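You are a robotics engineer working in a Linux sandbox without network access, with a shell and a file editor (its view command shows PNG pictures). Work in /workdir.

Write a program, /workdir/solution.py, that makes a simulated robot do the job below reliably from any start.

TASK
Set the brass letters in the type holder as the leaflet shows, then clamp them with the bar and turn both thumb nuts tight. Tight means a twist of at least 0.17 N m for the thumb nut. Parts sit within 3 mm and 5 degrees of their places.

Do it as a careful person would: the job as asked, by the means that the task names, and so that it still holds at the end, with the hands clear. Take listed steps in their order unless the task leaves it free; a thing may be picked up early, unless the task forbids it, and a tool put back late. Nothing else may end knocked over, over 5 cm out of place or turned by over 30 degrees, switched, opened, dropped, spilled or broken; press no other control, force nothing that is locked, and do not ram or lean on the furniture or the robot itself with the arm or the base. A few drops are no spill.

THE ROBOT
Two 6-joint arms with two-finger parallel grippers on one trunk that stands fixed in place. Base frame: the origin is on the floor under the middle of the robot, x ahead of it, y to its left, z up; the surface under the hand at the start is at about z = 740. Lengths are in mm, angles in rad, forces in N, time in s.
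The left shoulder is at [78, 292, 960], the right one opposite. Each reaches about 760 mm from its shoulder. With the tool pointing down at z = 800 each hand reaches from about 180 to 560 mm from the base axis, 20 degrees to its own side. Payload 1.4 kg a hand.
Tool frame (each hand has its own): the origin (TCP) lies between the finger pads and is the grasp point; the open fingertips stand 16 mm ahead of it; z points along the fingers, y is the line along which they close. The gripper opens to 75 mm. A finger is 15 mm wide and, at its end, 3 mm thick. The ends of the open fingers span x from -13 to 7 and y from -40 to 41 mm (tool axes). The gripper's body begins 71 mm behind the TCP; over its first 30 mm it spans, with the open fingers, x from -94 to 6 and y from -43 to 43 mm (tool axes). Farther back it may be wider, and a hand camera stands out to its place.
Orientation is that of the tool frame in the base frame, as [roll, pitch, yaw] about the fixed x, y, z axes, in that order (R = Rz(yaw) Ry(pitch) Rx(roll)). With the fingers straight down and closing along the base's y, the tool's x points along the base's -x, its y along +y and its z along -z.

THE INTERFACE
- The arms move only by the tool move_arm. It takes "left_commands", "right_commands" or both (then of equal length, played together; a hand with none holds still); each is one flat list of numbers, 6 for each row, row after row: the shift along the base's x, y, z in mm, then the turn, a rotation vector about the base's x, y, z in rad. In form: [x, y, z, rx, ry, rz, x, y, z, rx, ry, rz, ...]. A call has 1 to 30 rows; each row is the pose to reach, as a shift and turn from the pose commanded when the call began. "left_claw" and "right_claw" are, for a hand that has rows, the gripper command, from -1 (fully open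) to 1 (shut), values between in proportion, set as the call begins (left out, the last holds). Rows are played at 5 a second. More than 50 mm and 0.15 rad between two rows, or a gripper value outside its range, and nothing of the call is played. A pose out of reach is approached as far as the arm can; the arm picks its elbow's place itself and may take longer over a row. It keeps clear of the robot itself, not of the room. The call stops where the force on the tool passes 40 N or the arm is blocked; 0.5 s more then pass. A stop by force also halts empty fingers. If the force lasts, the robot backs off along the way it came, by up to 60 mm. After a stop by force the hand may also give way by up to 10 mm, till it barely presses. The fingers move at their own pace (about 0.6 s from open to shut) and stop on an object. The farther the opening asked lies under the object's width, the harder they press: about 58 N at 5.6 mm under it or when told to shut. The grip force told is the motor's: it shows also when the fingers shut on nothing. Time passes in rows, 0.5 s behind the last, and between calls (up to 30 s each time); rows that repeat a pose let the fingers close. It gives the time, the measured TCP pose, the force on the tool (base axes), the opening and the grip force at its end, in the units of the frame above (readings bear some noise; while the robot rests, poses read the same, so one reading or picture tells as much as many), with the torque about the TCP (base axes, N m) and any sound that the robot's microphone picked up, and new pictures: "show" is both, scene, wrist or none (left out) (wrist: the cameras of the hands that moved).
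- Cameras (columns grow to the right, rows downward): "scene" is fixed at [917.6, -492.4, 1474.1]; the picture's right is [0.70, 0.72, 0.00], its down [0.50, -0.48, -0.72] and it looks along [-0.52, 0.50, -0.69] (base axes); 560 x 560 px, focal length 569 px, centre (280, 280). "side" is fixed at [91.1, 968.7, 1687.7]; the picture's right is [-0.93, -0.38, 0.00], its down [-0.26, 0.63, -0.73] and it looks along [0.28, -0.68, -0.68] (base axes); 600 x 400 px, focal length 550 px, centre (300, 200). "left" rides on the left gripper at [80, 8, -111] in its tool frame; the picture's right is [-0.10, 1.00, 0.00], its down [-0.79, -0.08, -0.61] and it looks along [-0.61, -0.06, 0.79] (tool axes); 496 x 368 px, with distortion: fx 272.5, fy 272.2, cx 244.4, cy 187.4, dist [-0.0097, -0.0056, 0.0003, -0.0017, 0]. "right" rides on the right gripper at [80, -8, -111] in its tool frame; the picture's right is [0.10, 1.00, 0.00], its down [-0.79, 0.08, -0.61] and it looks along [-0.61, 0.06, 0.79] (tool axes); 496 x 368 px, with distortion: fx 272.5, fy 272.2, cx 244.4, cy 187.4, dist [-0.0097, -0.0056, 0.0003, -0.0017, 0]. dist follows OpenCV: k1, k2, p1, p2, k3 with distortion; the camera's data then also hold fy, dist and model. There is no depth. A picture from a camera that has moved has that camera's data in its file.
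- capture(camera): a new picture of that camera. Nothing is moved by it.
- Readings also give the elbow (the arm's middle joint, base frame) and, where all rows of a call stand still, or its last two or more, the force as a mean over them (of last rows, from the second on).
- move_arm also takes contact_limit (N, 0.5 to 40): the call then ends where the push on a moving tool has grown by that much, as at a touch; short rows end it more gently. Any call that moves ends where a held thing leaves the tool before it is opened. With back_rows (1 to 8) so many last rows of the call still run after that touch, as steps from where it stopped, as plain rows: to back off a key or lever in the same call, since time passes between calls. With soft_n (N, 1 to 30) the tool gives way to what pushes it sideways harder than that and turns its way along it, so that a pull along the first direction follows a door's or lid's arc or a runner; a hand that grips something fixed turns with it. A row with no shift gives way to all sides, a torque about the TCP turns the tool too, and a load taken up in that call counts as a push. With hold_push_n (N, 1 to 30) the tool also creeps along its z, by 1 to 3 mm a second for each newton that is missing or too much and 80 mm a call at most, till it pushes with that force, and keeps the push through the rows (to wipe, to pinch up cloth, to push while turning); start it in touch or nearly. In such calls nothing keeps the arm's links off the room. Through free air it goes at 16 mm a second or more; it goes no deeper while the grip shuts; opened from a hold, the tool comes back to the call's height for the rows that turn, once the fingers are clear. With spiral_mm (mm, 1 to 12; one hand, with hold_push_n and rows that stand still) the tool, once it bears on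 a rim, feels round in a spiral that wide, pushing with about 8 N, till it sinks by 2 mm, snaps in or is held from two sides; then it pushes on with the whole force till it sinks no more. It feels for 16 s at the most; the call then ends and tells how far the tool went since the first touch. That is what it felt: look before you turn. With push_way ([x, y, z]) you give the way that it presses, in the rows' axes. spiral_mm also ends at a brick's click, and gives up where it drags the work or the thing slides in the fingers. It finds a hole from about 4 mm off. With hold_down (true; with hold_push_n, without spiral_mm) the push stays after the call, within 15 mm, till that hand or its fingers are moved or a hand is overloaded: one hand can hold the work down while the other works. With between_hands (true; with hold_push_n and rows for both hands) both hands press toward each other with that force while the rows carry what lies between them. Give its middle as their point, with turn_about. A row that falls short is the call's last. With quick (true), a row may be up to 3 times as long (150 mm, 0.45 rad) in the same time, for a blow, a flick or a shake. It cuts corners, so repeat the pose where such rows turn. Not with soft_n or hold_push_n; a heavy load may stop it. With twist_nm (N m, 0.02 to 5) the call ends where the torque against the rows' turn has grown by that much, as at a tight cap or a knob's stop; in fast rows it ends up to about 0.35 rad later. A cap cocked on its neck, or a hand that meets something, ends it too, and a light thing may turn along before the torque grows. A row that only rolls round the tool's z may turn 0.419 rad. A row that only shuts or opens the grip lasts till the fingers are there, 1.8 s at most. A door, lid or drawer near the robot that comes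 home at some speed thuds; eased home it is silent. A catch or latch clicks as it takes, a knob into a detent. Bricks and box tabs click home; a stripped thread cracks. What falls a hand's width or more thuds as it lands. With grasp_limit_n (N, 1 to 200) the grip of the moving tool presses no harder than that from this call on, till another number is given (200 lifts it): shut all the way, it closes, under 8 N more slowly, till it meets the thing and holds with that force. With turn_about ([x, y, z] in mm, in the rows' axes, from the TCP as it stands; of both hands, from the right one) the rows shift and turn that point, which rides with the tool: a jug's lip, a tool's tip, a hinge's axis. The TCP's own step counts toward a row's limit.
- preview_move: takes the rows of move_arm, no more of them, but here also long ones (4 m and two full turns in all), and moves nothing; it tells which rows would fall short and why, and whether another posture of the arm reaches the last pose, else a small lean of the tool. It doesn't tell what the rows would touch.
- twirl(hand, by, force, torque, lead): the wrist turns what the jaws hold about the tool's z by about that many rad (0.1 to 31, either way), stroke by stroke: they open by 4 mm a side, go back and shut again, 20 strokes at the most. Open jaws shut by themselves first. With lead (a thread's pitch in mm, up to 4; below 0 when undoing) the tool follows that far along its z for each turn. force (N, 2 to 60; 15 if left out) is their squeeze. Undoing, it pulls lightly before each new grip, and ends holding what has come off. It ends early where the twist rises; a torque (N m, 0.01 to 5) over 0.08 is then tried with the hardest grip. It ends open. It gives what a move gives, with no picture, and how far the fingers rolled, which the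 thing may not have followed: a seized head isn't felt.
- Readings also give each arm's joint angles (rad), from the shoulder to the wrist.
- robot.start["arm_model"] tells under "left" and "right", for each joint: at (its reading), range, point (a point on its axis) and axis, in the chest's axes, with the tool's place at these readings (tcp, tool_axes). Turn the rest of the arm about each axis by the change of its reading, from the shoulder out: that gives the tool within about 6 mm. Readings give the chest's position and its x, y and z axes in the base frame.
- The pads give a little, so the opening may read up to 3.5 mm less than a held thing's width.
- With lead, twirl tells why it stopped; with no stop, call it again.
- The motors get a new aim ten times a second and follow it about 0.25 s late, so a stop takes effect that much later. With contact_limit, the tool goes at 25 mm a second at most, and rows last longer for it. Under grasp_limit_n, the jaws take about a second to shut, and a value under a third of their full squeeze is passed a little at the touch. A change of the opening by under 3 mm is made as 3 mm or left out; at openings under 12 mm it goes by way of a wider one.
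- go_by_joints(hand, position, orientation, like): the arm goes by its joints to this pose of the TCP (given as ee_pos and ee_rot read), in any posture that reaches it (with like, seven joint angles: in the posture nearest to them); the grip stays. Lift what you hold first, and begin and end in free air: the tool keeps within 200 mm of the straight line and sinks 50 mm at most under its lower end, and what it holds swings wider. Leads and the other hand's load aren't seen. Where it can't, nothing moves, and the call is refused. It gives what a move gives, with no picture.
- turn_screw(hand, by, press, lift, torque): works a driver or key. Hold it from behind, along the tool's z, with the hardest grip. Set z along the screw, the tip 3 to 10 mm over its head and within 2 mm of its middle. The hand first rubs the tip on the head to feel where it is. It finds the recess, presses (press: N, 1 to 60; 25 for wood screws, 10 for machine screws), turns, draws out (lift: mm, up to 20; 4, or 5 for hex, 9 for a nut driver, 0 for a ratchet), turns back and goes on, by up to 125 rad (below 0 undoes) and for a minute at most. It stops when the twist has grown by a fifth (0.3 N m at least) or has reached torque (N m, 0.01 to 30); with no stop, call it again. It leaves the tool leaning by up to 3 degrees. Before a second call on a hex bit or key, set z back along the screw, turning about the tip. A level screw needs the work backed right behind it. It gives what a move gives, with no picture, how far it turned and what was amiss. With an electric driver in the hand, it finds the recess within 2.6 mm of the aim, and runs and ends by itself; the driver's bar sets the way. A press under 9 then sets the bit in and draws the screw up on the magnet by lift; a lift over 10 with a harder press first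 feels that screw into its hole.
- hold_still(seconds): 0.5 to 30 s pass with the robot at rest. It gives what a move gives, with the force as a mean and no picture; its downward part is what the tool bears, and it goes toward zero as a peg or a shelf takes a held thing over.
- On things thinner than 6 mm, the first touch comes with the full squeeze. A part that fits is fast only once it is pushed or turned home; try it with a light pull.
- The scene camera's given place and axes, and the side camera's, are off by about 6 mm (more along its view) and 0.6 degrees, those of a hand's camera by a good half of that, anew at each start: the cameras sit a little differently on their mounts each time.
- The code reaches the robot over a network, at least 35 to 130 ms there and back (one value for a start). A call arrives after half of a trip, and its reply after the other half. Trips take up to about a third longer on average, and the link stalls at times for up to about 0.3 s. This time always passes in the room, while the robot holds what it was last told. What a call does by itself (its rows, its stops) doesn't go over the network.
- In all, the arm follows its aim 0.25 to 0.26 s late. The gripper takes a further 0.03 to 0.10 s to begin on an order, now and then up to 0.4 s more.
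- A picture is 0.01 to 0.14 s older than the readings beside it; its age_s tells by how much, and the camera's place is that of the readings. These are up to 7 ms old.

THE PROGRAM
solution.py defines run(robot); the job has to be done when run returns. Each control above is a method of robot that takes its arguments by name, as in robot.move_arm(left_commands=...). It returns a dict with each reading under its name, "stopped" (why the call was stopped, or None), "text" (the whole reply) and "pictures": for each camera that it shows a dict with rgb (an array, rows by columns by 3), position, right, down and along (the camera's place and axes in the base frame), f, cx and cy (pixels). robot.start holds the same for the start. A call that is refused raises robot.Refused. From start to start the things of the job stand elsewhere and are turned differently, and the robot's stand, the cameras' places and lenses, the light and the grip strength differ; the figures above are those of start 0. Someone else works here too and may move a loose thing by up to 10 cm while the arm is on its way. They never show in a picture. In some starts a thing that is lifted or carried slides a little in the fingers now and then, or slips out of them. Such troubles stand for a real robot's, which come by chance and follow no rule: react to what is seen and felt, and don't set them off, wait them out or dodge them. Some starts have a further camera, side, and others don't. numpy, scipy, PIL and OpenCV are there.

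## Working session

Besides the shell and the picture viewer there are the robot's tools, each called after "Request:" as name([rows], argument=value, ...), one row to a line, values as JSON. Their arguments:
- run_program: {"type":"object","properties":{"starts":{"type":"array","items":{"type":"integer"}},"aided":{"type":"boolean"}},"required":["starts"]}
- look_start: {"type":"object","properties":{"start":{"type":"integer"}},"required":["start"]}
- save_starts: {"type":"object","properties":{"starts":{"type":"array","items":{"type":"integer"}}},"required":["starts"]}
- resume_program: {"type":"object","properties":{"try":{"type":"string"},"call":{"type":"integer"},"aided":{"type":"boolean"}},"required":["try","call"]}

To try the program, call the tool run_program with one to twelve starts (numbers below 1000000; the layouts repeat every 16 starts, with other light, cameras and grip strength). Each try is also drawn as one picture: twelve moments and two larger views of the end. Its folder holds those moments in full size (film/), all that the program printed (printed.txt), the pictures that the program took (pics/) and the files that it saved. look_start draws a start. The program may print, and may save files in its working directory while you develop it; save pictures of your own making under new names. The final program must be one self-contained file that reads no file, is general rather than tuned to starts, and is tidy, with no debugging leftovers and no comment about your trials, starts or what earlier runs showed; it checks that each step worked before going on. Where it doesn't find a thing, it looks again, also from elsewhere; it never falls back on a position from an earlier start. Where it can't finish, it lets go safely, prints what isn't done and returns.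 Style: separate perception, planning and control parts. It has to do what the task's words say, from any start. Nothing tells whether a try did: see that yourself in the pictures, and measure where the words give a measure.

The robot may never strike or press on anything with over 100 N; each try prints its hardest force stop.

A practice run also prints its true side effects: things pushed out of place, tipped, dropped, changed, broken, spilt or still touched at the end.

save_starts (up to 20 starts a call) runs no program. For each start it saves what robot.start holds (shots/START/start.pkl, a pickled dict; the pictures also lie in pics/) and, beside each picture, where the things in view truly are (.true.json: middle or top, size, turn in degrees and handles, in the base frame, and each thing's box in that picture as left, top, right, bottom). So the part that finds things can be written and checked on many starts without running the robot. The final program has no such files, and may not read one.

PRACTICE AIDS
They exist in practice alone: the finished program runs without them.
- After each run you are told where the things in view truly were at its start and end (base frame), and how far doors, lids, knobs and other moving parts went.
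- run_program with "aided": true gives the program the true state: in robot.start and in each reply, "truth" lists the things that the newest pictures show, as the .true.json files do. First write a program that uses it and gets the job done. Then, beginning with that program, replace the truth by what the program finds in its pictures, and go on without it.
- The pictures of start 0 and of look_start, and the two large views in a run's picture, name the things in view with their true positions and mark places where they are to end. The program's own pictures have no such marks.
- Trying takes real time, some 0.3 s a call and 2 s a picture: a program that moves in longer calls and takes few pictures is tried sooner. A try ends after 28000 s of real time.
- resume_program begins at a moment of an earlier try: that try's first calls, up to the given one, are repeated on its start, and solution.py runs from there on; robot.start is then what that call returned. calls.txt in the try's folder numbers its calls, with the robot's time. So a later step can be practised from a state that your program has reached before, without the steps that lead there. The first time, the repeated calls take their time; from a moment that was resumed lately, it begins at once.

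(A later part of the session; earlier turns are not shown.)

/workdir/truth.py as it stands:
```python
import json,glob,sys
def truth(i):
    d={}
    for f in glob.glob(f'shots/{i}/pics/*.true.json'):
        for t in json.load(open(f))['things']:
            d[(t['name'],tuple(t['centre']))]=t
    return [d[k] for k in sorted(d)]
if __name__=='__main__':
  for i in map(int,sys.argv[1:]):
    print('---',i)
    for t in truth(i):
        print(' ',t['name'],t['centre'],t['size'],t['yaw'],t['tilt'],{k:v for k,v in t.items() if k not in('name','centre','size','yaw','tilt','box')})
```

View /workdir/pics/sc1.png

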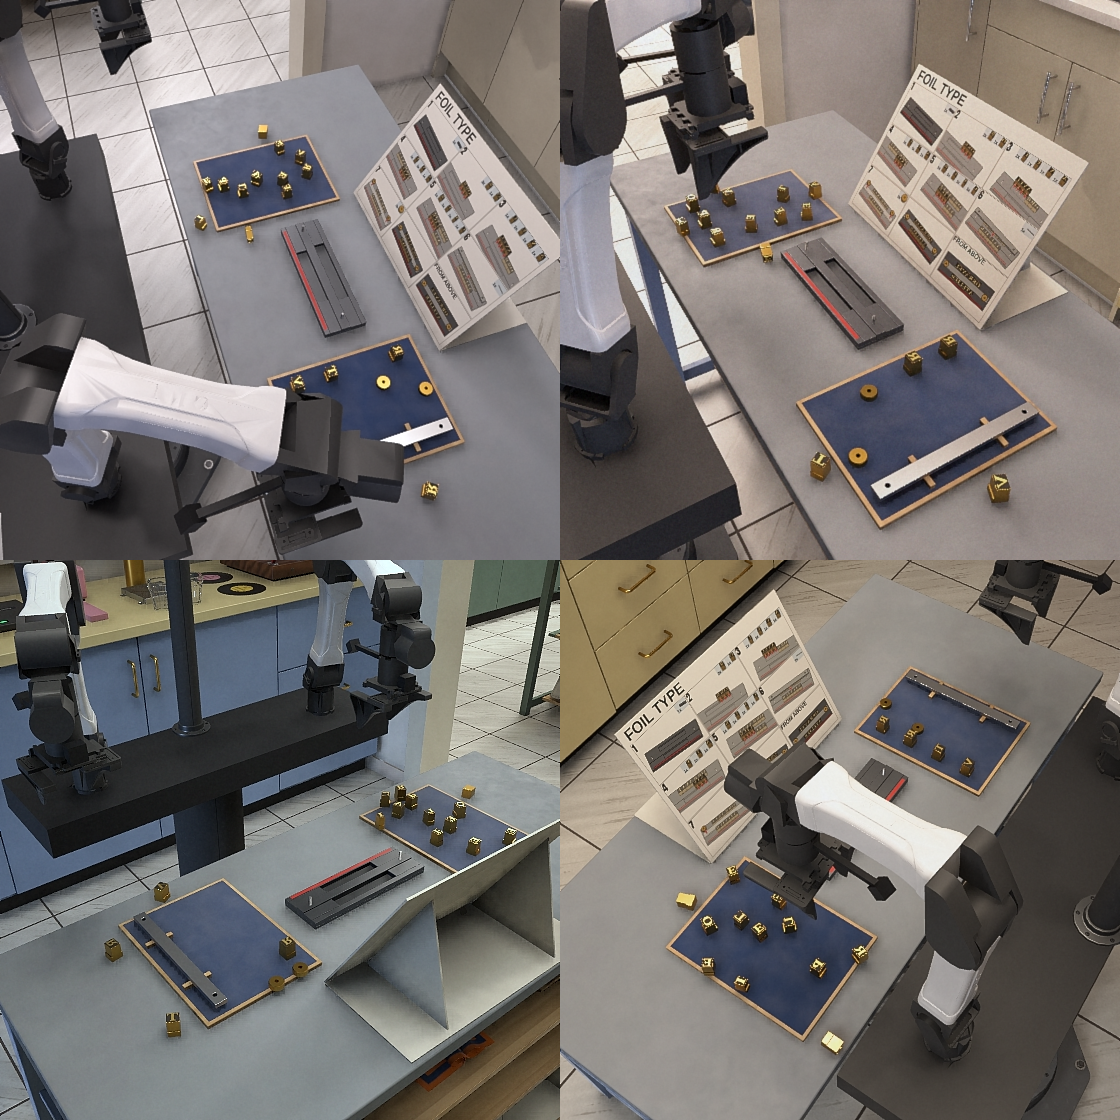

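View /workdir/pics/sc2.png

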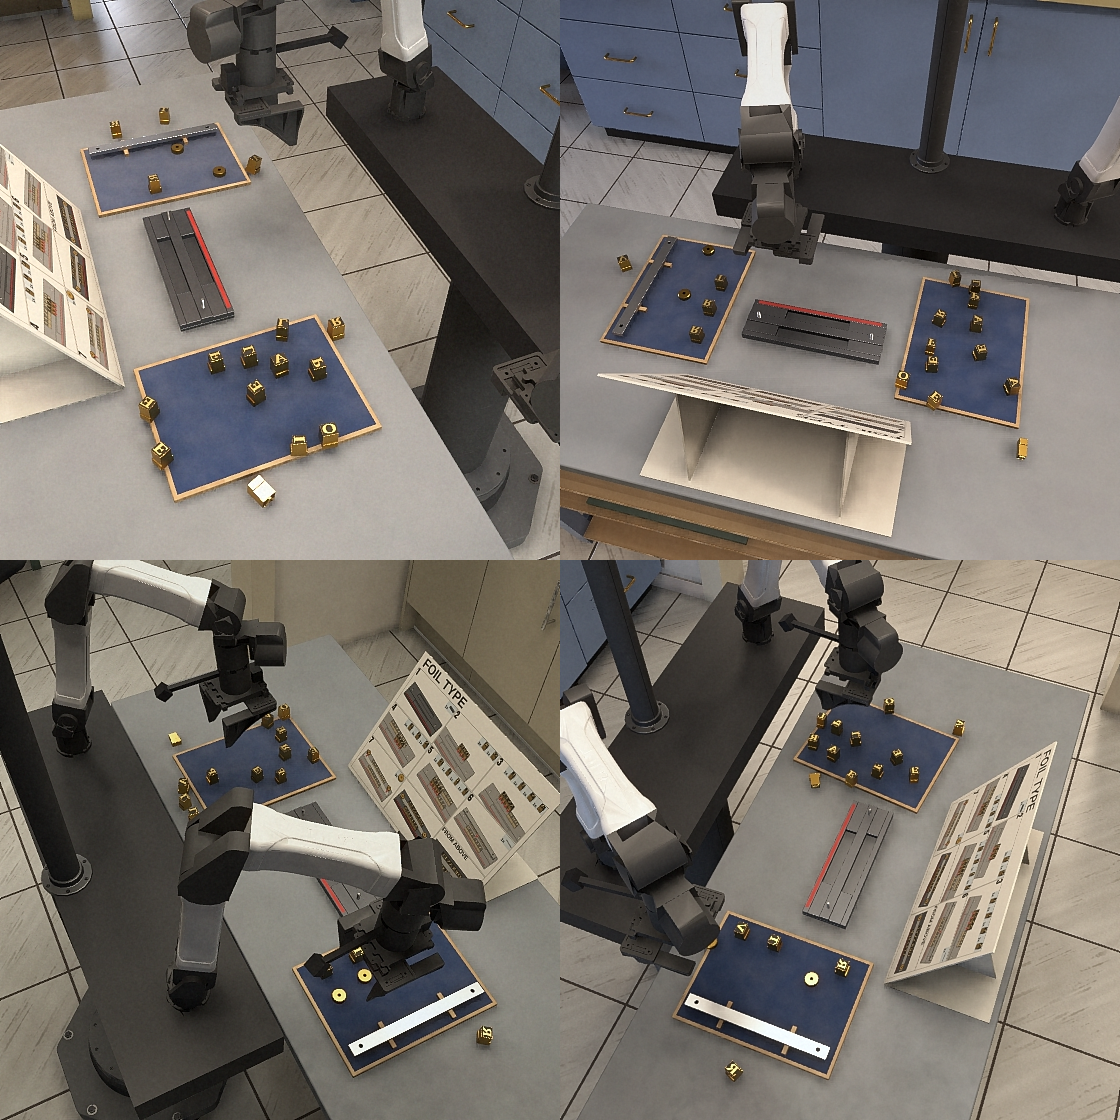

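View /workdir/pics/sc3.png

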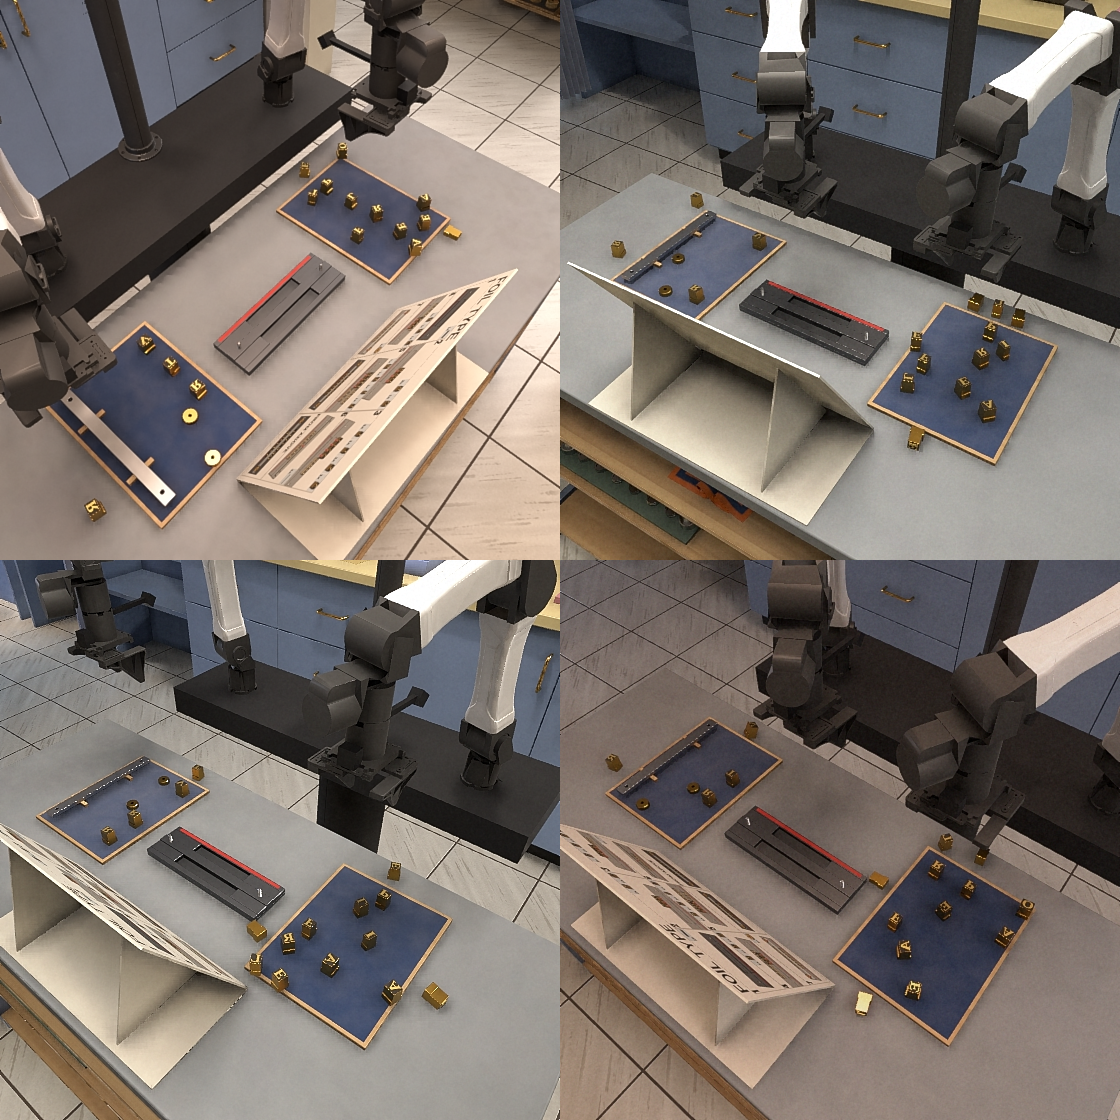

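```bash
cd /workdir; python3 - <<'E'
import pickle,numpy as np
from truth import truth
from collections import Counter
s=pickle.load(open('shots/0/start.pkl','rb'))
def ray(p,u,v):
    d=p['along']+p['right']*(u-p['cx'])/p['f']+p['down']*(v-p['cy'])/p['f']
    return p['position'],d/np.linalg.norm(d)
def tri(*rs):
    A=sum(np.eye(3)-np.outer(d,d) for o,d in rs);b=sum((np.eye(3)-np.outer(d,d))@o for o,d in rs)
    return np.linalg.solve(A,b)
sc,si=s['pictures']['scene'],s['pictures']['side']
print(tri(ray(sc,262,472),ray(si,286,127)),tri(ray(sc,362,452),ray(si,235,35)))
o,d=ray(si,215,219);print(o+d*(742-o[2])/d[2])
for i in range(16):
    T=truth(i)
    s=pickle.load(open(f'shots/{i}/start.pkl','rb'))
    print(i,''.join(t['name'][7] for t in T if t['name'].startswith('letter')),[ (t['centre'],t['yaw']) for t in T if not t['name'].startswith('letter')],'lying',[(t['name'][7],t['centre'][:2],t['tilt']) for t in T if t['tilt']>5],list(s['pictures']),s['chest position'])
E
```

```text
[ 628.9694561  -248.09637484  746.07514947] [ 778.80707687 -256.6307712  1003.16895488]
[640.1112904  165.21418746 742.        ]
0 aaeeeillorrrtv [([450.0, -370.0, 760.0], 0.0), ([480.0, -5.0, 758.0], -90.0)] lying [('e', [324.0, 152.0], 96), ('e', [618.0, 265.0], 90), ('i', [464.0, 436.0], 90), ('l', [264.0, 256.0], 96)] ['scene', 'right', 'left', 'side'] [-0.0, 0.0, 959.9]
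1 aaeeeillorrrtv [([350.0, -420.0, 760.0], 0.0), ([380.0, -55.0, 758.0], -90.0)] lying [('e', [173.0, 232.0], 90)] ['scene', 'right', 'left', 'side'] [-0.1, 0.0, 960.0]
2 aaeeeillorrrtv [([500.0, -370.0, 760.0], 0.0), ([530.0, -5.0, 758.0], -90.0)] lying [('a', [586.0, 424.0], 90), ('i', [473.0, 140.0], 90)] ['scene', 'right', 'left', 'side'] [0.2, -0.2, 959.9]
3 aaeeeillorrrtv [([350.0, -370.0, 760.0], 0.0), ([380.0, -5.0, 758.0], -90.0)] lying [('i', [307.0, 130.0], 96)] ['scene', 'right', 'left', 'side'] [0.1, 0.0, 960.0]
4 aaeeeillorrrtv [([500.0, -370.0, 760.0], 0.0), ([530.0, -5.0, 758.0], -90.0)] lying [('i', [419.0, 140.0], 96), ('o', [544.0, 435.0], 96)] ['scene', 'right', 'left', 'side'] [0.1, -0.2, 959.9]
5 aaeeeillorrrtv [([450.0, -470.0, 760.0], 0.0), ([480.0, -105.0, 758.0], -90.0)] lying [('e', [416.0, 45.0], 96)] ['scene', 'right', 'left', 'side'] [0.2, 0.0, 960.0]
6 aaeeeillorrrtv [([500.0, -370.0, 760.0], 0.0), ([530.0, -5.0, 758.0], -90.0)] lying [('a', [431.0, 427.0], 96)] ['scene', 'right', 'left', 'side'] [-0.0, -0.1, 960.1]
7 aaeeeillorrrtv [([400.0, -370.0, 760.0], 0.0), ([430.0, -5.0, 758.0], -90.0)] lying [('a', [214.0, 372.0], 96), ('a', [571.0, 308.0], 90)] ['scene', 'right', 'left', 'side'] [-0.1, 0.0, 959.9]
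8 aaeeeillorrrtv [([500.0, -520.0, 760.0], 0.0), ([530.0, -155.0, 758.0], -90.0)] lying [('a', [545.0, 276.0], 96), ('v', [337.0, -372.0], 16)] ['scene', 'right', 'left', 'side'] [0.0, 0.0, 959.9]
9 aaeeeillorrrtv [([350.0, -520.0, 760.0], 0.0), ([380.0, -155.0, 758.0], -90.0)] lying [('i', [532.0, 244.0], 96)] ['scene', 'right', 'left', 'side'] [0.1, -0.1, 960.0]
10 aaeeeillorrrtv [([400.0, -470.0, 760.0], 0.0), ([430.0, -105.0, 758.0], -90.0)] lying [('i', [279.0, 334.0], 90)] ['scene', 'right', 'left', 'side'] [0.0, -0.0, 959.8]
11 aaeeeillorrrtv [([400.0, -470.0, 760.0], 0.0), ([430.0, -105.0, 758.0], -90.0)] lying [('i', [292.0, 53.0], 90)] ['scene', 'right', 'left', 'side'] [-0.1, -0.0, 960.1]
12 aaeeeillorrrtv [([350.0, -420.0, 760.0], 0.0), ([380.0, -55.0, 758.0], -90.0)] lying [('i', [519.0, 313.0], 90)] ['scene', 'right', 'left', 'side'] [0.1, 0.0, 960.1]
13 aaeeeillorrrtv [([350.0, -420.0, 760.0], 0.0), ([380.0, -55.0, 758.0], -90.0)] lying [('a', [177.0, 178.0], 90), ('e', [517.0, 224.0], 90), ('o', [178.0, 261.0], 90)] ['scene', 'right', 'left', 'side'] [0.2, -0.0, 960.1]
14 aaeeeillorrrtv [([450.0, -370.0, 760.0], 0.0), ([480.0, -5.0, 758.0], -90.0)] lying [('e', [536.0, 146.0], 90), ('o', [463.0, 434.0], 96)] ['scene', 'right', 'left', 'side'] [0.1, -0.1, 960.0]
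15 aaeeeillorrrtv [([400.0, -470.0, 760.0], 0.0), ([430.0, -105.0, 758.0], -90.0)] lying [('e', [215.0, 166.0], 96), ('i', [374.0, 45.0], 90), ('l', [572.0, 158.0], 90), ('v', [237.0, -391.0], 24)] ['scene', 'right', 'left', 'side'] [-0.3, 0.1, 960.1]
```

```bash
cd /workdir; mkdir -p dev; cat > dev/base.py <<'E'
import numpy as np, pickle, cv2
from scipy.spatial.transform import Rotation as Rot
def rv(v): return Rot.from_rotvec(v).as_matrix()
def Rz(a): return rv([0,0,a])
def Ry(a): return rv([0,a,0])
def Rx(a): return rv([a,0,0])
DOWN=np.diag([-1.,1,-1])
class Arm:
    def __init__(s,robot,side):
        s.robot=robot;s.side=side;s.r=robot.start
        s.p,s.R=s.pose()
        s.log=[]
    def pose(s):
        return np.array(s.r[s.side+'_ee_pos'],float),Rot.from_euler('xyz',s.r[s.side+'_ee_rot']).as_matrix()
    def go(s,p,R=None,step=40,ast=0.13,hold=1,claw=None,**k):
        p=np.array(p,float);R=s.R if R is None else R
        while True:
            d=p-s.p;w=Rot.from_matrix(R@s.R.T).as_rotvec()
            n=max(1,int(np.ceil(max(np.linalg.norm(d)/step,np.linalg.norm(w)/ast))))
            m=min(n,30-hold)
            rows=[np.r_[d,w]*(i+1)/n for i in range(m)]
            rows+= [rows[-1]]*hold
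            a={s.side+'_commands':[float(x) for r in rows for x in r]}
            if claw is not None:a[s.side+'_claw']=claw
            s.r=s.robot.move_arm(**a,**k)
            s.p=s.p+rows[-1][:3];s.R=rv(rows[-1][3:])@s.R
            if s.r['stopped']: print('STOP',s.r['stopped'])
            if m==n or s.r['stopped']:break
        q,Q=s.pose()
        print(s.side,'cmd',s.p.round(1),'err',(q-s.p).round(1),np.degrees(Rot.from_matrix(Q@s.R.T).as_rotvec()).round(2),'F',s.r[s.side+'_force'],'op',s.r[s.side+'_opening'],'t',s.r['clock'])
        return s.r
    def shot(s,name):
        r=s.robot.capture(camera=s.side)
        pickle.dump((r,s.r),open(name+'.pkl','wb'))
        return r
E
cat > solution.py <<'E'
import sys; sys.path.insert(0,'/workdir/dev')
from base import *
def run(robot):
    R=Arm(robot,'right');L=Arm(robot,'left')
    L.go([280,330,980],DOWN)
    def cam_at(A,c,Rm):
        off=np.array([80,8 if A.side=='left' else -8,-111.])
        return A.go(np.array(c)-Rm@off,Rm)
    Rm=Ry(-np.radians(35))@DOWN
    r=cam_at(R,[400,-40,1050],Rm);print(r['text'])
    r=R.shot('a0');print(r['text'],list(r))
    k=0
    for (x,z) in [(540,1010),(500,940),(480,890)]:
        for y in (-160,-40,80):
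            cam_at(R,[x,y,z],Rm);R.shot(f'l{k}');k+=1
    cam_at(R,[400,-40,1050],Rm)
    R.go([480,-5,860],DOWN);R.shot('h0')
    R.go([520,-5,820],DOWN);R.shot('h1')
    R.go([520,-90,800],DOWN);R.shot('h2')
    R.go([450,-300,880],DOWN);R.shot('t0')
    R.go([500,-300,820],DOWN);R.shot('t1')
    L.go([450,300,880],DOWN);L.shot('t2')
    L.go([450,280,820],DOWN);L.shot('t3')
    L.go([340,200,810],DOWN);L.shot('t4')
E
```

```text
(no output)
```

Request:
run_program(starts=[0], aided=true)

```text
start 0: the program ran to its end; ended at 33 s after 38 calls; force stops 0; side effects: none; picture: runs/003_start0/film.png
truly, at the start (base frame, mm): type holder middle [480.0, -5.0, 758.0], turned -90.0 degrees; letter o block middle [311.0, 354.0, 763.0], turned 70.0 degrees; letter r block middle [412.0, 258.0, 763.0], turned -102.0 degrees; letter r block middle [547.0, -220.0, 763.0], turned -90.0 degrees; letter a block middle [536.0, 395.0, 763.0], turned -89.0 degrees; letter v block middle [352.0, -220.0, 763.0], turned -90.0 degrees; letter e block middle [618.0, 265.0, 749.0], turned 98.0 degrees; letter l block middle [413.0, 293.0, 763.0], turned -91.0 degrees; letter a block middle [537.0, 218.0, 763.0], turned -90.0 degrees; letter t block middle [417.0, -220.0, 763.0], turned -90.0 degrees; letter e block middle [324.0, 152.0, 750.0], turned -7.0 degrees; letter l block middle [264.0, 256.0, 750.0], turned 110.0 degrees; letter i block middle [464.0, 436.0, 746.0], turned -51.0 degrees; letter e block middle [529.0, 256.0, 763.0], turned -138.0 degrees; letter r block middle [482.0, -220.0, 763.0], turned -90.0 degrees; clamp bar middle [450.0, -370.0, 760.0], turned 0.0 degrees
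truly, at the end (base frame, mm): type holder middle [480.0, -5.0, 758.0], turned -90.0 degrees; letter o block middle [311.0, 354.0, 763.0], turned 70.0 degrees; letter r block middle [412.0, 258.0, 763.0], turned -102.0 degrees; letter r block middle [547.0, -220.0, 763.0], turned -90.0 degrees; letter a block middle [536.0, 395.0, 763.0], turned -89.0 degrees; letter v block middle [352.0, -220.0, 763.0], turned -90.0 degrees; letter e block middle [618.0, 265.0, 749.0], turned 98.0 degrees; letter l block middle [413.0, 293.0, 763.0], turned -91.0 degrees; letter a block middle [537.0, 218.0, 763.0], turned -90.0 degrees; letter t block middle [417.0, -220.0, 763.0], turned -90.0 degrees; letter e block middle [324.0, 152.0, 750.0], turned -7.0 degrees; letter l block middle [264.0, 256.0, 750.0], turned 110.0 degrees; letter i block middle [464.0, 436.0, 746.0], turned -51.0 degrees; letter e block middle [529.0, 256.0, 763.0], turned -138.0 degrees; letter r block middle [482.0, -220.0, 763.0], turned -90.0 degrees; clamp bar middle [450.0, -370.0, 760.0], turned 0.0 degrees
 302.0, 1224.1]
right_ee_pos: [524.6, -29.9, 1014.2]
right_ee_rot: [3.119, 0.608, 3.129]
right_force: [-2.2, -0.4, -1.0]
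right_ft_torque: [0.0, 0.02, -0.03]
right_opening: 75.0
right_grip_force: 0.1
right_joint angles: [0.583, 0.859, 0.0, 0.511, 1.236, 1.876, 0.503]
right_elbow: [244.0, -179.1, 1132.1]
right joints allow a turn about the tool's z of: [1.571, -0.349]
chest position: [-0.0, 0.0, 959.9]
chest axes: [[1.0, 0.0, 0.0], [0.0, 1.0, 0.0], [0.0, 0.0, 1.0]]
taken ['stopped', 'text', 'taken', 'truth', 'pictures']
right cmd [ 669.2 -152.   965. ] err [-106.9   86.    33.4] [-0.17 -0.06 -1.24] F [-1.4, -1.7, -0.7] op 75.0 t 4.7
right cmd [669.2 -32.  965. ] err [-102.1  -30.3   39. ] [ 0.71 -1.5  -0.54] F [-2.0, -0.3, -0.5] op 75.0 t 5.6
right cmd [669.2  88.  965. ] err [-103.2 -148.1   37.6] [ 0.58 -1.27 -0.42] F [-2.6, -0.9, 0.4] op 75.0 t 6.5
right cmd [ 629.2 -152.   895. ] err [-115.1 -146.4   18.8] [-0.16  2.   -1.01] F [3.6, 0.6, 0.1] op 75.0 t 8.9
right cmd [629.2 -32.  895. ] err [-111.3 -143.3   33.3] [ 0.73 -1.09  1.3 ] F [-2.5, -0.5, 0.2] op 75.0 t 10.4
right cmd [629.2  88.  895. ] err [-113.5 -142.9   31.8] [ 1.06 -0.92  1.24] F [-3.6, -1.9, -0.9] op 75.0 t 11.9
right cmd [ 609.2 -152.   845. ] err [-112.8 -148.4   20.8] [-0.06  1.6  -0.94] F [2.5, 0.5, -0.7] op 75.0 t 14.2
right cmd [609.2 -32.  845. ] err [-111.9 -143.7   32.3] [ 0.73 -1.09  1.3 ] F [-2.1, -0.9, -0.3] op 75.0 t 15.7
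right cmd [609.2  88.  845. ] err [-112.3 -142.    31.2] [ 1.15 -0.92  1.31] F [-2.6, -1.9, -0.3] op 75.0 t 17.2
right cmd [ 529.2  -32.  1005. ] err [-111.6 -141.6   19.1] [-0.26  0.22 -0.39] F [-0.7, 0.4, -1.0] op 75.0 t 19.6
right cmd [480.  -5. 860.] err [-113.2 -146.4   30. ] [ 0.1  -1.83  0.61] F [-0.2, 0.3, 0.0] op 75.0 t 21.4
right cmd [520.  -5. 820.] err [-121.2 -146.5   30.4] [-0.49  0.29 -0.32] F [-2.4, -1.6, 0.8] op 75.0 t 22.7
right cmd [520. -90. 800.] err [-114.5 -145.5   22.2] [-0.48  1.21 -0.77] F [2.7, 0.6, -1.1] op 75.0 t 24.2
right cmd [ 450. -300.  880.] err [-113.4 -147.7   17.7] [ 0.1   1.2  -1.01] F [0.1, 1.2, -2.9] op 75.0 t 26.3
right cmd [ 500. -300.  820.] err [-119.8 -147.1   29.3] [0.09 0.92 0.21] F [-2.0, 0.6, 0.2] op 75.0 t 27.6
left cmd [450. 300. 880.] err [-3.3  2.2  1.1] [ 0.49 -0.23 -0.26] F [-2.9, 0.1, -0.7] op 75.0 t 29.5
left cmd [450. 280. 820.] err [1.8 4.  7. ] [ 0.38 -0.52 -0.2 ] F [-0.3, 0.5, 0.2] op 75.0 t 30.8
left cmd [340. 200. 810.] err [-4.2  2.2 -5.2] [ 0.73  1.49 -0.73] F [3.3, -0.2, -0.4] op 75.0 t 32.6
```

```bash
cd /workdir/runs/003_start0; ls . pics; head -c 2500 printed.txt; cat calls.txt | cut -c1-200 | head -12; cd /workdir; python3 -c "
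import pickle
a,b=pickle.load(open('runs/003_start0/l0.pkl','rb'));print(b['text']); print(a['truth'] if len(str(a['truth']))<1500 else str(a['truth'])[:1500]); print(list(b))"
```

```text
.:
a0.pkl
calls.txt
film
film.png
h0.pkl
h1.pkl
h2.pkl
l0.pkl
l1.pkl
l2.pkl
l3.pkl
l4.pkl
l5.pkl
l6.pkl
l7.pkl
l8.pkl
pics
printed.txt
solution.py
t0.pkl
t1.pkl
t2.pkl
t3.pkl
t4.pkl

pics:
000_left.json
000_left.png
000_right.json
000_right.png
000_scene.json
000_scene.png
000_side.json
000_side.png
003_right.json
003_right.png
005_right.json
005_right.png
008_right.json
008_right.png
010_right.json
010_right.png
012_right.json
012_right.png
014_right.json
014_right.png
017_right.json
017_right.png
019_right.json
019_right.png
021_right.json
021_right.png
024_right.json
024_right.png
027_right.json
027_right.png
030_right.json
030_right.png
032_right.json
032_right.png
034_right.json
034_right.png
036_right.json
036_right.png
039_left.json
039_left.png
041_left.json
041_left.png
043_left.json
043_left.png
left cmd [280. 330. 980.] err [ 0.5 -2.4  1.3] [0.72 0.81 0.77] F [2.9, -0.4, 1.5] op 75.0 t 1.6
right cmd [ 529.2  -32.  1005. ] err [-4.6  2.1  9.2] [1.06 0.16 0.02] F [-2.2, -0.4, -1.0] op 75.0 t 3.6
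clock: 3.6
left_ee_pos: [280.6, 327.8, 981.2]
left_ee_rot: [3.131, -0.012, -3.136]
left_force: [1.9, 0.3, 0.4]
left_ft_torque: [-0.01, 0.04, 0.0]
left_opening: 75.0
left_grip_force: 0.1
left_joint angles: [-0.098, -0.012, 0.0, 1.836, 1.33, 1.581, -0.093]
left_elbow: [77.3, 302.0, 1224.1]
right_ee_pos: [524.6, -29.9, 1014.2]
right_ee_rot: [3.119, 0.608, 3.129]
right_force: [-2.2, -0.4, -1.0]
right_ft_torque: [0.0, 0.02, -0.03]
right_opening: 75.0
right_grip_force: 0.1
right_joint angles: [0.583, 0.859, 0.0, 0.511, 1.236, 1.876, 0.503]
right_elbow: [244.0, -179.1, 1132.1]
right joints allow a turn about the tool's z of: [1.571, -0.349]
chest position: [-0.0, 0.0, 959.9]
chest axes: [[1.0, 0.0, 0.0], [0.0, 1.0, 0.0], [0.0, 0.0, 1.0]]
taken ['stopped', 'text', 'taken', 'truth', 'pictures']
right cmd [ 669.2 -152.   965. ] err [-106.9   86.    33.4] [-0.17 -0.06 -1.24] F [-1.4, -1.7, -0.7] op 75.0 t 4.7
right cmd [669.2 -32.  965. ] err [-102.1  -30.3   39. ] [ 0.71 -1.5  -0.54] F [-2.0, -0.3, -0.5] op 75.0 t 5.6
right cmd [669.2  88.  965. ] err [-103.2 -148.1   37.6] [ 0.58 -1.27 -0.42] F [-2.6, -0.9, 0.4] op 75.0 t 6.5
right cmd [ 629.2 -152.   895. ] err [-115.1 -146.4   18.8] [-0.16  2.   -1.01] F [3.6, 0.6, 0.1] op 75.0 t 8.9
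right cmd [629.2 -32.  895. ] err [-111.3 -143.3   33.3] [ 0.73 -1.09  1.3 ] F [-2.5, -0.5, 0.2] op 75.0 t 10.4
right cmd [629.2  88.  895. ] err [-113.5 -142.9   31.8] [ 1.06 -0.92  1.24] F [-3.6, -1.9, -0.9] op 75.0 t 11.9
right cmd [ 609.2 -152.   845. ] err [-112.8 -148.4   20.8] [-0.06  1.6  -0.94] F [2.5, 0.5, -0.7] op 75.0 t 14.2
right cmd [609.2 -32.  845. ] err [-111.9 -143.7   32.3] [ 0.73 -1.09  1.3 ] F [-2.1, -0.9, -0.3] op 75.0 t 15.7
right cmd [609.2  88.  845. ] err [-112.3 -142.    31.2] [ 1.15 -0.92  1.31] F [-2.6, -1.9, -0.3] op 75.0 t 17.2
right cmd [ 529.2  -32.  1005. ] err [-111.6 -141.6   19.1] [-0.26  0.22 -0.39] F [-0.7, 0.4, -1.0] op 75.0 t 19.6
right cmd [480.  -5. 860.] err [-113.2 -146.4   30. ] [ 0.1  -1.83  0.61] F [-0.2, 0.3, 0.0] op 75.0 t 21.4
right cmd [520.  -5. 820.] err [-121.2 -146.5   30.4] [-0.49  0.29 -0.32] F [-2.4, -1.6, 0.8] op 75.0 t 22.7
right cmd [520. -90. 800.] err [-114.5 -145.5   22.2] [-0.48  1.21 -0.77] F [2.7, 0.6, -1.1] op 75.0 t 24.2
right cmd [ 450. -300.  880.] err [-113.4 -141 1.6 s move_arm
2 3.6 s move_arm
3 3.7 s capture
4 4.7 s move_arm
5 4.8 s capture
6 5.6 s move_arm
7 5.7 s capture
8 6.5 s move_arm
9 6.6 s capture
10 8.9 s move_arm
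11 9.0 s capture
12 10.4 s move_arm
clock: 4.7
left_ee_pos: [280.6, 327.8, 981.2]
left_ee_rot: [3.131, -0.012, -3.136]
left_force: [1.6, -0.5, 0.4]
left_ft_torque: [0.01, 0.04, 0.0]
left_opening: 75.0
left_grip_force: 0.1
left_joint angles: [-0.098, -0.012, 0.0, 1.836, 1.33, 1.581, -0.093]
left_elbow: [77.3, 302.0, 1224.1]
right_ee_pos: [562.3, -66.0, 998.4]
right_ee_rot: [-3.138, 0.612, 3.122]
right_force: [-1.4, -1.7, -0.7]
right_ft_torque: [-0.02, 0.01, -0.04]
right_opening: 75.0
right_grip_force: 0.1
right_joint angles: [0.489, 0.974, 0.0, 0.367, 1.253, 1.857, 0.428]
right_elbow: [270.0, -187.9, 1109.1]
right hand out of reach, approached as far as the arm can: row 2 (row 2: the arm can't take that pose from this posture; short by 29.0 mm and 0.0 rad)
right joints allow a turn about the tool's z of: [1.571, 0.0]
chest position: [-0.0, 0.0, 959.9]
chest axes: [[1.0, 0.0, 0.0], [0.0, 1.0, 0.0], [0.0, 0.0, 1.0]]
[{'name': 'type holder', 'centre': [480.0, -5.0, 758.0], 'size': [270.0, 86.0, 37.0], 'yaw': -90.0, 'tilt': 0, 'foot_top_z': [740.0, 777.0]}, {'name': 'letter o block', 'centre': [311.0, 354.0, 763.0], 'size': [21.0, 22.0, 31.0], 'yaw': 70.0, 'tilt': 0, 'foot_top_z': [748.0, 779.0]}, {'name': 'letter r block', 'centre': [412.0, 258.0, 763.0], 'size': [20.0, 22.0, 31.0], 'yaw': -102.0, 'tilt': 0, 'foot_top_z': [748.0, 779.0]}, {'name': 'letter r block', 'centre': [547.0, -220.0, 763.0], 'size': [20.0, 22.0, 31.0], 'yaw': -90.0, 'tilt': 0, 'foot_top_z': [748.0, 779.0]}, {'name': 'letter a block', 'centre': [536.0, 395.0, 763.0], 'size': [21.0, 22.0, 31.0], 'yaw': -89.0, 'tilt': 0, 'foot_top_z': [748.0, 779.0]}, {'name': 'letter v block', 'centre': [352.0, -220.0, 763.0], 'size': [22.0, 22.0, 31.0], 'yaw': -90.0, 'tilt': 0, 'foot_top_z': [748.0, 779.0]}, {'name': 'letter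 e block', 'centre': [618.0, 265.0, 749.0], 'size': [18.0, 22.0, 31.0], 'yaw': 98.0, 'tilt': 90, 'foot_top_z': [740.0, 758.0]}, {'name': 'letter l block', 'centre': [413.0, 293.0, 763.0], 'size': [17.0, 22.0, 31.0], 'yaw': -91.0, 'tilt': 0, 'foot_top_z': [748.0, 779.0]}, {'name': 'letter a block', 'centre': [537.0, 218.0, 763.0], 'size': [21.0, 22.0, 31.0], 'yaw': -90.0, 'tilt': 0, 'foot_top_z': [748.0, 779.0]}, {'name': 'letter t block', 'centre': [417.0, -220.0, 763.0], 'size': [19.0, 22.0, 31.0], 'yaw': -90.0, 'tilt': 0, 'foot_top_z': [748.0, 779.0]}, {'name': 'letter e block', 'centre': [324.0, 152.0, 750.0],
['stopped', 'text', 'clock', 'left_ee_pos', 'left_ee_rot', 'left_force', 'left_ft_torque', 'left_opening', 'left_grip_force', 'left_joint angles', 'left_elbow', 'right_ee_pos', 'right_ee_rot', 'right_force', 'right_ft_torque', 'right_opening', 'right_grip_force', 'right_joint angles', 'right_elbow', 'right hand out of reach, approached as far as the arm can', "right joints allow a turn about the tool's z of", 'chest position', 'chest axes', 'truth', 'pictures']
```

```bash
cd /workdir; cat > mont.py <<'E'
import sys,cv2,numpy as np
def mont(ims,cols,out,scale=1,rot=False):
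    ims=[cv2.imread(i) if isinstance(i,str) else i for i in ims]
    if rot: ims=[i[::-1,::-1] for i in ims]
    if scale!=1: ims=[cv2.resize(i,None,fx=scale,fy=scale,interpolation=cv2.INTER_CUBIC if scale>1 else cv2.INTER_AREA) for i in ims]
    h=max(i.shape[0] for i in ims);w=max(i.shape[1] for i in ims)
    rows=(len(ims)+cols-1)//cols
    o=np.zeros((rows*h,cols*w,3),np.uint8)
    for k,i in enumerate(ims):
        if i.ndim==2:i=np.dstack([i]*3)
        o[k//cols*h:k//cols*h+i.shape[0],k%cols*w:k%cols*w+i.shape[1]]=i
    cv2.imwrite(out,o)
E
python3 -c "
from mont import mont
d='runs/003_start0/pics/'
mont([d+x+'.png' for x in ['003_right','008_right','021_right','027_right','039_left','041_left']],2,'pics/m.png',1.3,True)"
```

```text
(no output)
```

View /workdir/pics/m.png

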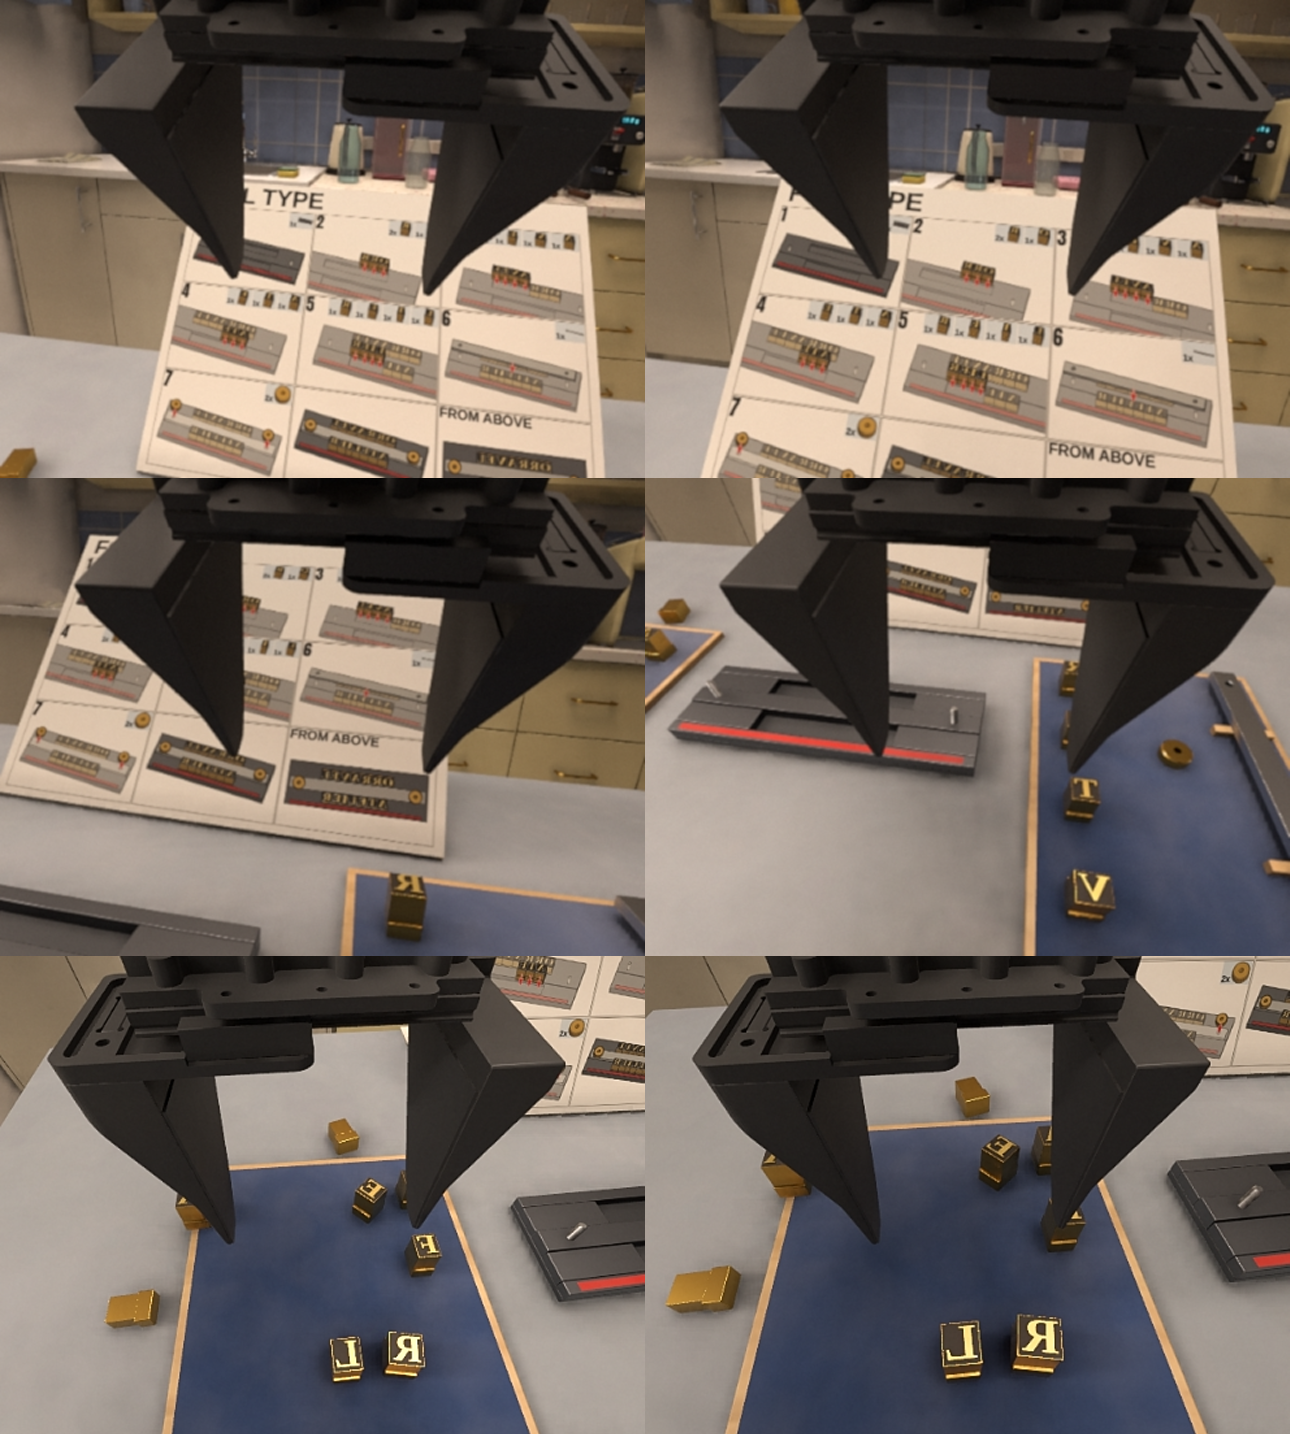

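```bash
cd /workdir; cat >> dev/base.py <<'E'

class Kin:
    def __init__(s,start,side):
        m=start['arm_model'][side];k=[0,1,3,4,5,6];s.k=k
        C=np.array(start['chest axes']).T;c=np.array(start['chest position'])
        s.q0=np.array(m['at'])[k];s.lim=np.array(m['range'])[k]
        s.pt=np.array(m['point'])[k]@C.T+c;s.ax=np.array(m['axis'])[k]@C.T
        s.ax/=np.linalg.norm(s.ax,axis=1)[:,None]
        s.tcp=C@np.array(m['tcp'])+c;s.R0=C@np.array(m['tool_axes']).T
        s.R0=Rot.from_matrix(s.R0).as_matrix()
    def fk(s,q,jac=False):
        R=np.eye(3);t=np.zeros(3);A=[];P=[]
        for i in range(6):
            A.append(R@s.ax[i]);P.append(R@s.pt[i]+t)
            Q=rv(s.ax[i]*(q[i]-s.q0[i]))
            t=t+R@(s.pt[i]-Q@s.pt[i]);R=R@Q
        p=R@s.tcp+t
        if jac:
            A=np.array(A);P=np.array(P)
            return p,R@s.R0,np.vstack([np.cross(A,p-P).T,A.T]),P
        return p,R@s.R0
    def ik(s,p,R,q=None):
        q=np.array(s.q0 if q is None else q,float)
        W=np.array([1,1,1,200,200,200.])
        for it in range(60):
            a,B,J,_=s.fk(q,True)
            e=np.r_[p-a,Rot.from_matrix(R@B.T).as_rotvec()]*W
            if np.linalg.norm(e)<0.05:break
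            J=J*W[:,None]
            d=np.linalg.solve(J.T@J+np.eye(6)*25,J.T@e)
            d*=min(1,0.4/abs(d).max())
            q=np.clip(q+d,s.lim[:,0],s.lim[:,1])
        return q,np.linalg.norm(e)
E
cat > t1.py <<'E'
import sys;sys.path.insert(0,'dev')
from base import *
np.set_printoptions(precision=3,suppress=True,linewidth=160)
s=pickle.load(open('shots/0/start.pkl','rb'))
for side in('left','right'):
    K=Kin(s,side)
    p,R,J,P=K.fk([0,0,np.pi/2,np.pi/2,np.pi/2,0],True);print(p,R,P,J[3:].T,sep='\n')
K=Kin(s,'right')
for n in ['a0','l0','l4','l8','h0','t1']:
    a,b=pickle.load(open(f'runs/003_start0/{n}.pkl','rb'))
    q=np.array(b['right_joint angles'])[K.k];p,R=K.fk(q)
    print(n,p-b['right_ee_pos'],np.degrees(Rot.from_matrix(R@Rot.from_euler('xyz',b['right_ee_rot']).as_matrix().T).as_rotvec()))
# reach radial vs z & pitch
for z in (760,790,820,860,900,950):
    out=[]
    for pit in (-30,0,15,30,45,60,75,90):
        rs=[r for r in range(100,800,10) if K.ik(np.array([60+r,-300,z]),Ry(-np.radians(pit))@DOWN,[0,.5,1.2,1.2,1.57,0])[1]<1]
        out.append((pit,min(rs),max(rs)) if rs else (pit,None))
    print(z,out)
E
python3 t1.py
```

```text
[ 281.089  299.886 1043.579]
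[[-1.  0.  0.]
 [ 0.  1. -0.]
 [-0. -0. -1.]]
[[  60.12   299.976  919.   ]
 [  80.132  299.963  959.9  ]
 [  80.069  299.925 1223.926]
 [ 325.073  299.856 1283.896]
 [ 364.591  299.84  1209.943]
 [ 325.161  299.912 1174.593]]
[[ 0.  0. -1.]
 [ 0.  1.  0.]
 [ 0.  1.  0.]
 [ 0.  1.  0.]
 [ 1. -0.  0.]
 [-0.  0.  1.]]
[ 280.836 -300.141 1043.664]
[[-1.     0.001  0.   ]
 [ 0.001  1.     0.   ]
 [-0.     0.    -1.   ]]
[[  59.88  -300.024  919.   ]
 [  79.886 -300.054  959.9  ]
 [  79.866 -300.056 1223.938]
 [ 324.847 -300.104 1283.931]
 [ 364.367 -300.14  1209.89 ]
 [ 324.854 -300.113 1174.627]]
[[ 0.  0.  1.]
 [ 0.  1.  0.]
 [ 0.  1.  0.]
 [ 0.  1.  0.]
 [-1.  0. -0.]
 [ 0.  0. -1.]]
a0 [-0.134  0.395  0.651] [ 0.069 -0.038  0.057]
l0 [-0.04  -0.275 -0.493] [-0.006  0.052  0.015]
l4 [ 0.031 -0.393  0.286] [-0.003 -0.016  0.002]
l8 [ 0.102 -0.13   0.187] [-0.04   0.02  -0.027]
h0 [-0.53  -0.078 -0.117] [-0.019  0.145 -0.016]
t1 [-0.027 -0.122  0.162] [ 0.069 -0.035 -0.119]
760 [(-30, 100, 350), (0, 100, 490), (15, 120, 550), (30, 190, 610), (45, 250, 670), (60, 320, 720), (75, 460, 740), (90, 580, 750)]
790 [(-30, 100, 340), (0, 100, 480), (15, 100, 550), (30, 170, 610), (45, 240, 670), (60, 290, 720), (75, 430, 750), (90, 570, 760)]
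820 [(-30, 100, 330), (0, 100, 480), (15, 100, 540), (30, 100, 610), (45, 220, 670), (60, 290, 720), (75, 400, 750), (90, 550, 760)]
860 [(-30, 100, 300), (0, 100, 470), (15, 100, 530), (30, 100, 600), (45, 130, 660), (60, 270, 720), (75, 330, 750), (90, 520, 770)]
900 [(-30, 100, 260), (0, 100, 450), (15, 100, 520), (30, 100, 590), (45, 110, 650), (60, 180, 710), (75, 320, 750), (90, 470, 770)]
950 [(-30, 100, 170), (0, 100, 410), (15, 100, 500), (30, 100, 570), (45, 100, 630), (60, 160, 700), (75, 220, 740), (90, 340, 770)]
```

```bash
cd /workdir; cat > solution.py <<'E'
import sys; sys.path.insert(0,'/workdir/dev')
from base import *
def run(robot):
    R=Arm(robot,'right');L=Arm(robot,'left')
    KR=Kin(robot.start,'right');KL=Kin(robot.start,'left')
    def go(A,p,Rm,name=None):
        K=KR if A is R else KL
        q,e=K.ik(np.array(p,float),Rm,np.array(A.r[A.side+'_joint angles'])[K.k])
        if e>1: print('unreachable',name,p,e);return
        A.go(p,Rm)
        if name:A.shot(name)
    T=lambda pit,yaw=0:Rz(np.radians(yaw))@Ry(-np.radians(pit))@DOWN
    go(L,[250,330,950],DOWN)
    go(R,[400,-150,950],T(30))
    # leaflet plane: x=533+0.583*(z-746); keep the TCP 45 mm in front of it
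    for z in (960,890,830):
        for y in (-170,-60):
            go(R,[533+0.583*(z-746)-52,y,z],T(42),f'lf_{z}_{y}')
    go(R,[400,-60,850],T(10))
    go(R,[425,-5,830],T(0),'h0')
    go(R,[440,-5,795],T(0),'h1')
    go(R,[440,-80,795],T(0),'h2')
    go(R,[400,-80,805],T(25),'h3')
    go(R,[380,-20,840],T(0,60))
    go(R,[380,-20,805],T(10,90),'h4')
    go(R,[380,-100,850],T(0,0))
    go(R,[420,-220,805],T(0,0),'b0')
    go(R,[400,-220,805],T(25,0),'b1')
    go(R,[400,-300,820],T(0,0),'n0')
    go(R,[330,-370,800],T(0,0),'n1')
    go(R,[330,-330,810],T(0,-60),'n2')
    go(R,[330,-330,900],T(0,0),'n3')
    go(L,[400,60,900],T(30))
    for z in (960,890,830):
        go(L,[533+0.583*(z-746)-52,90,z],T(42),f'lf_{z}_90')
    go(L,[400,130,850],T(0))
    go(L,[360,130,800],T(0),'i0')
    go(L,[330,130,800],T(25),'i1')
    go(L,[310,110,810],T(20,-80),'i2')
    go(L,[440,60,797],T(0),'h5')
    go(L,[400,260,900],T(0),'tr0')
E
```

```text
(no output)
```

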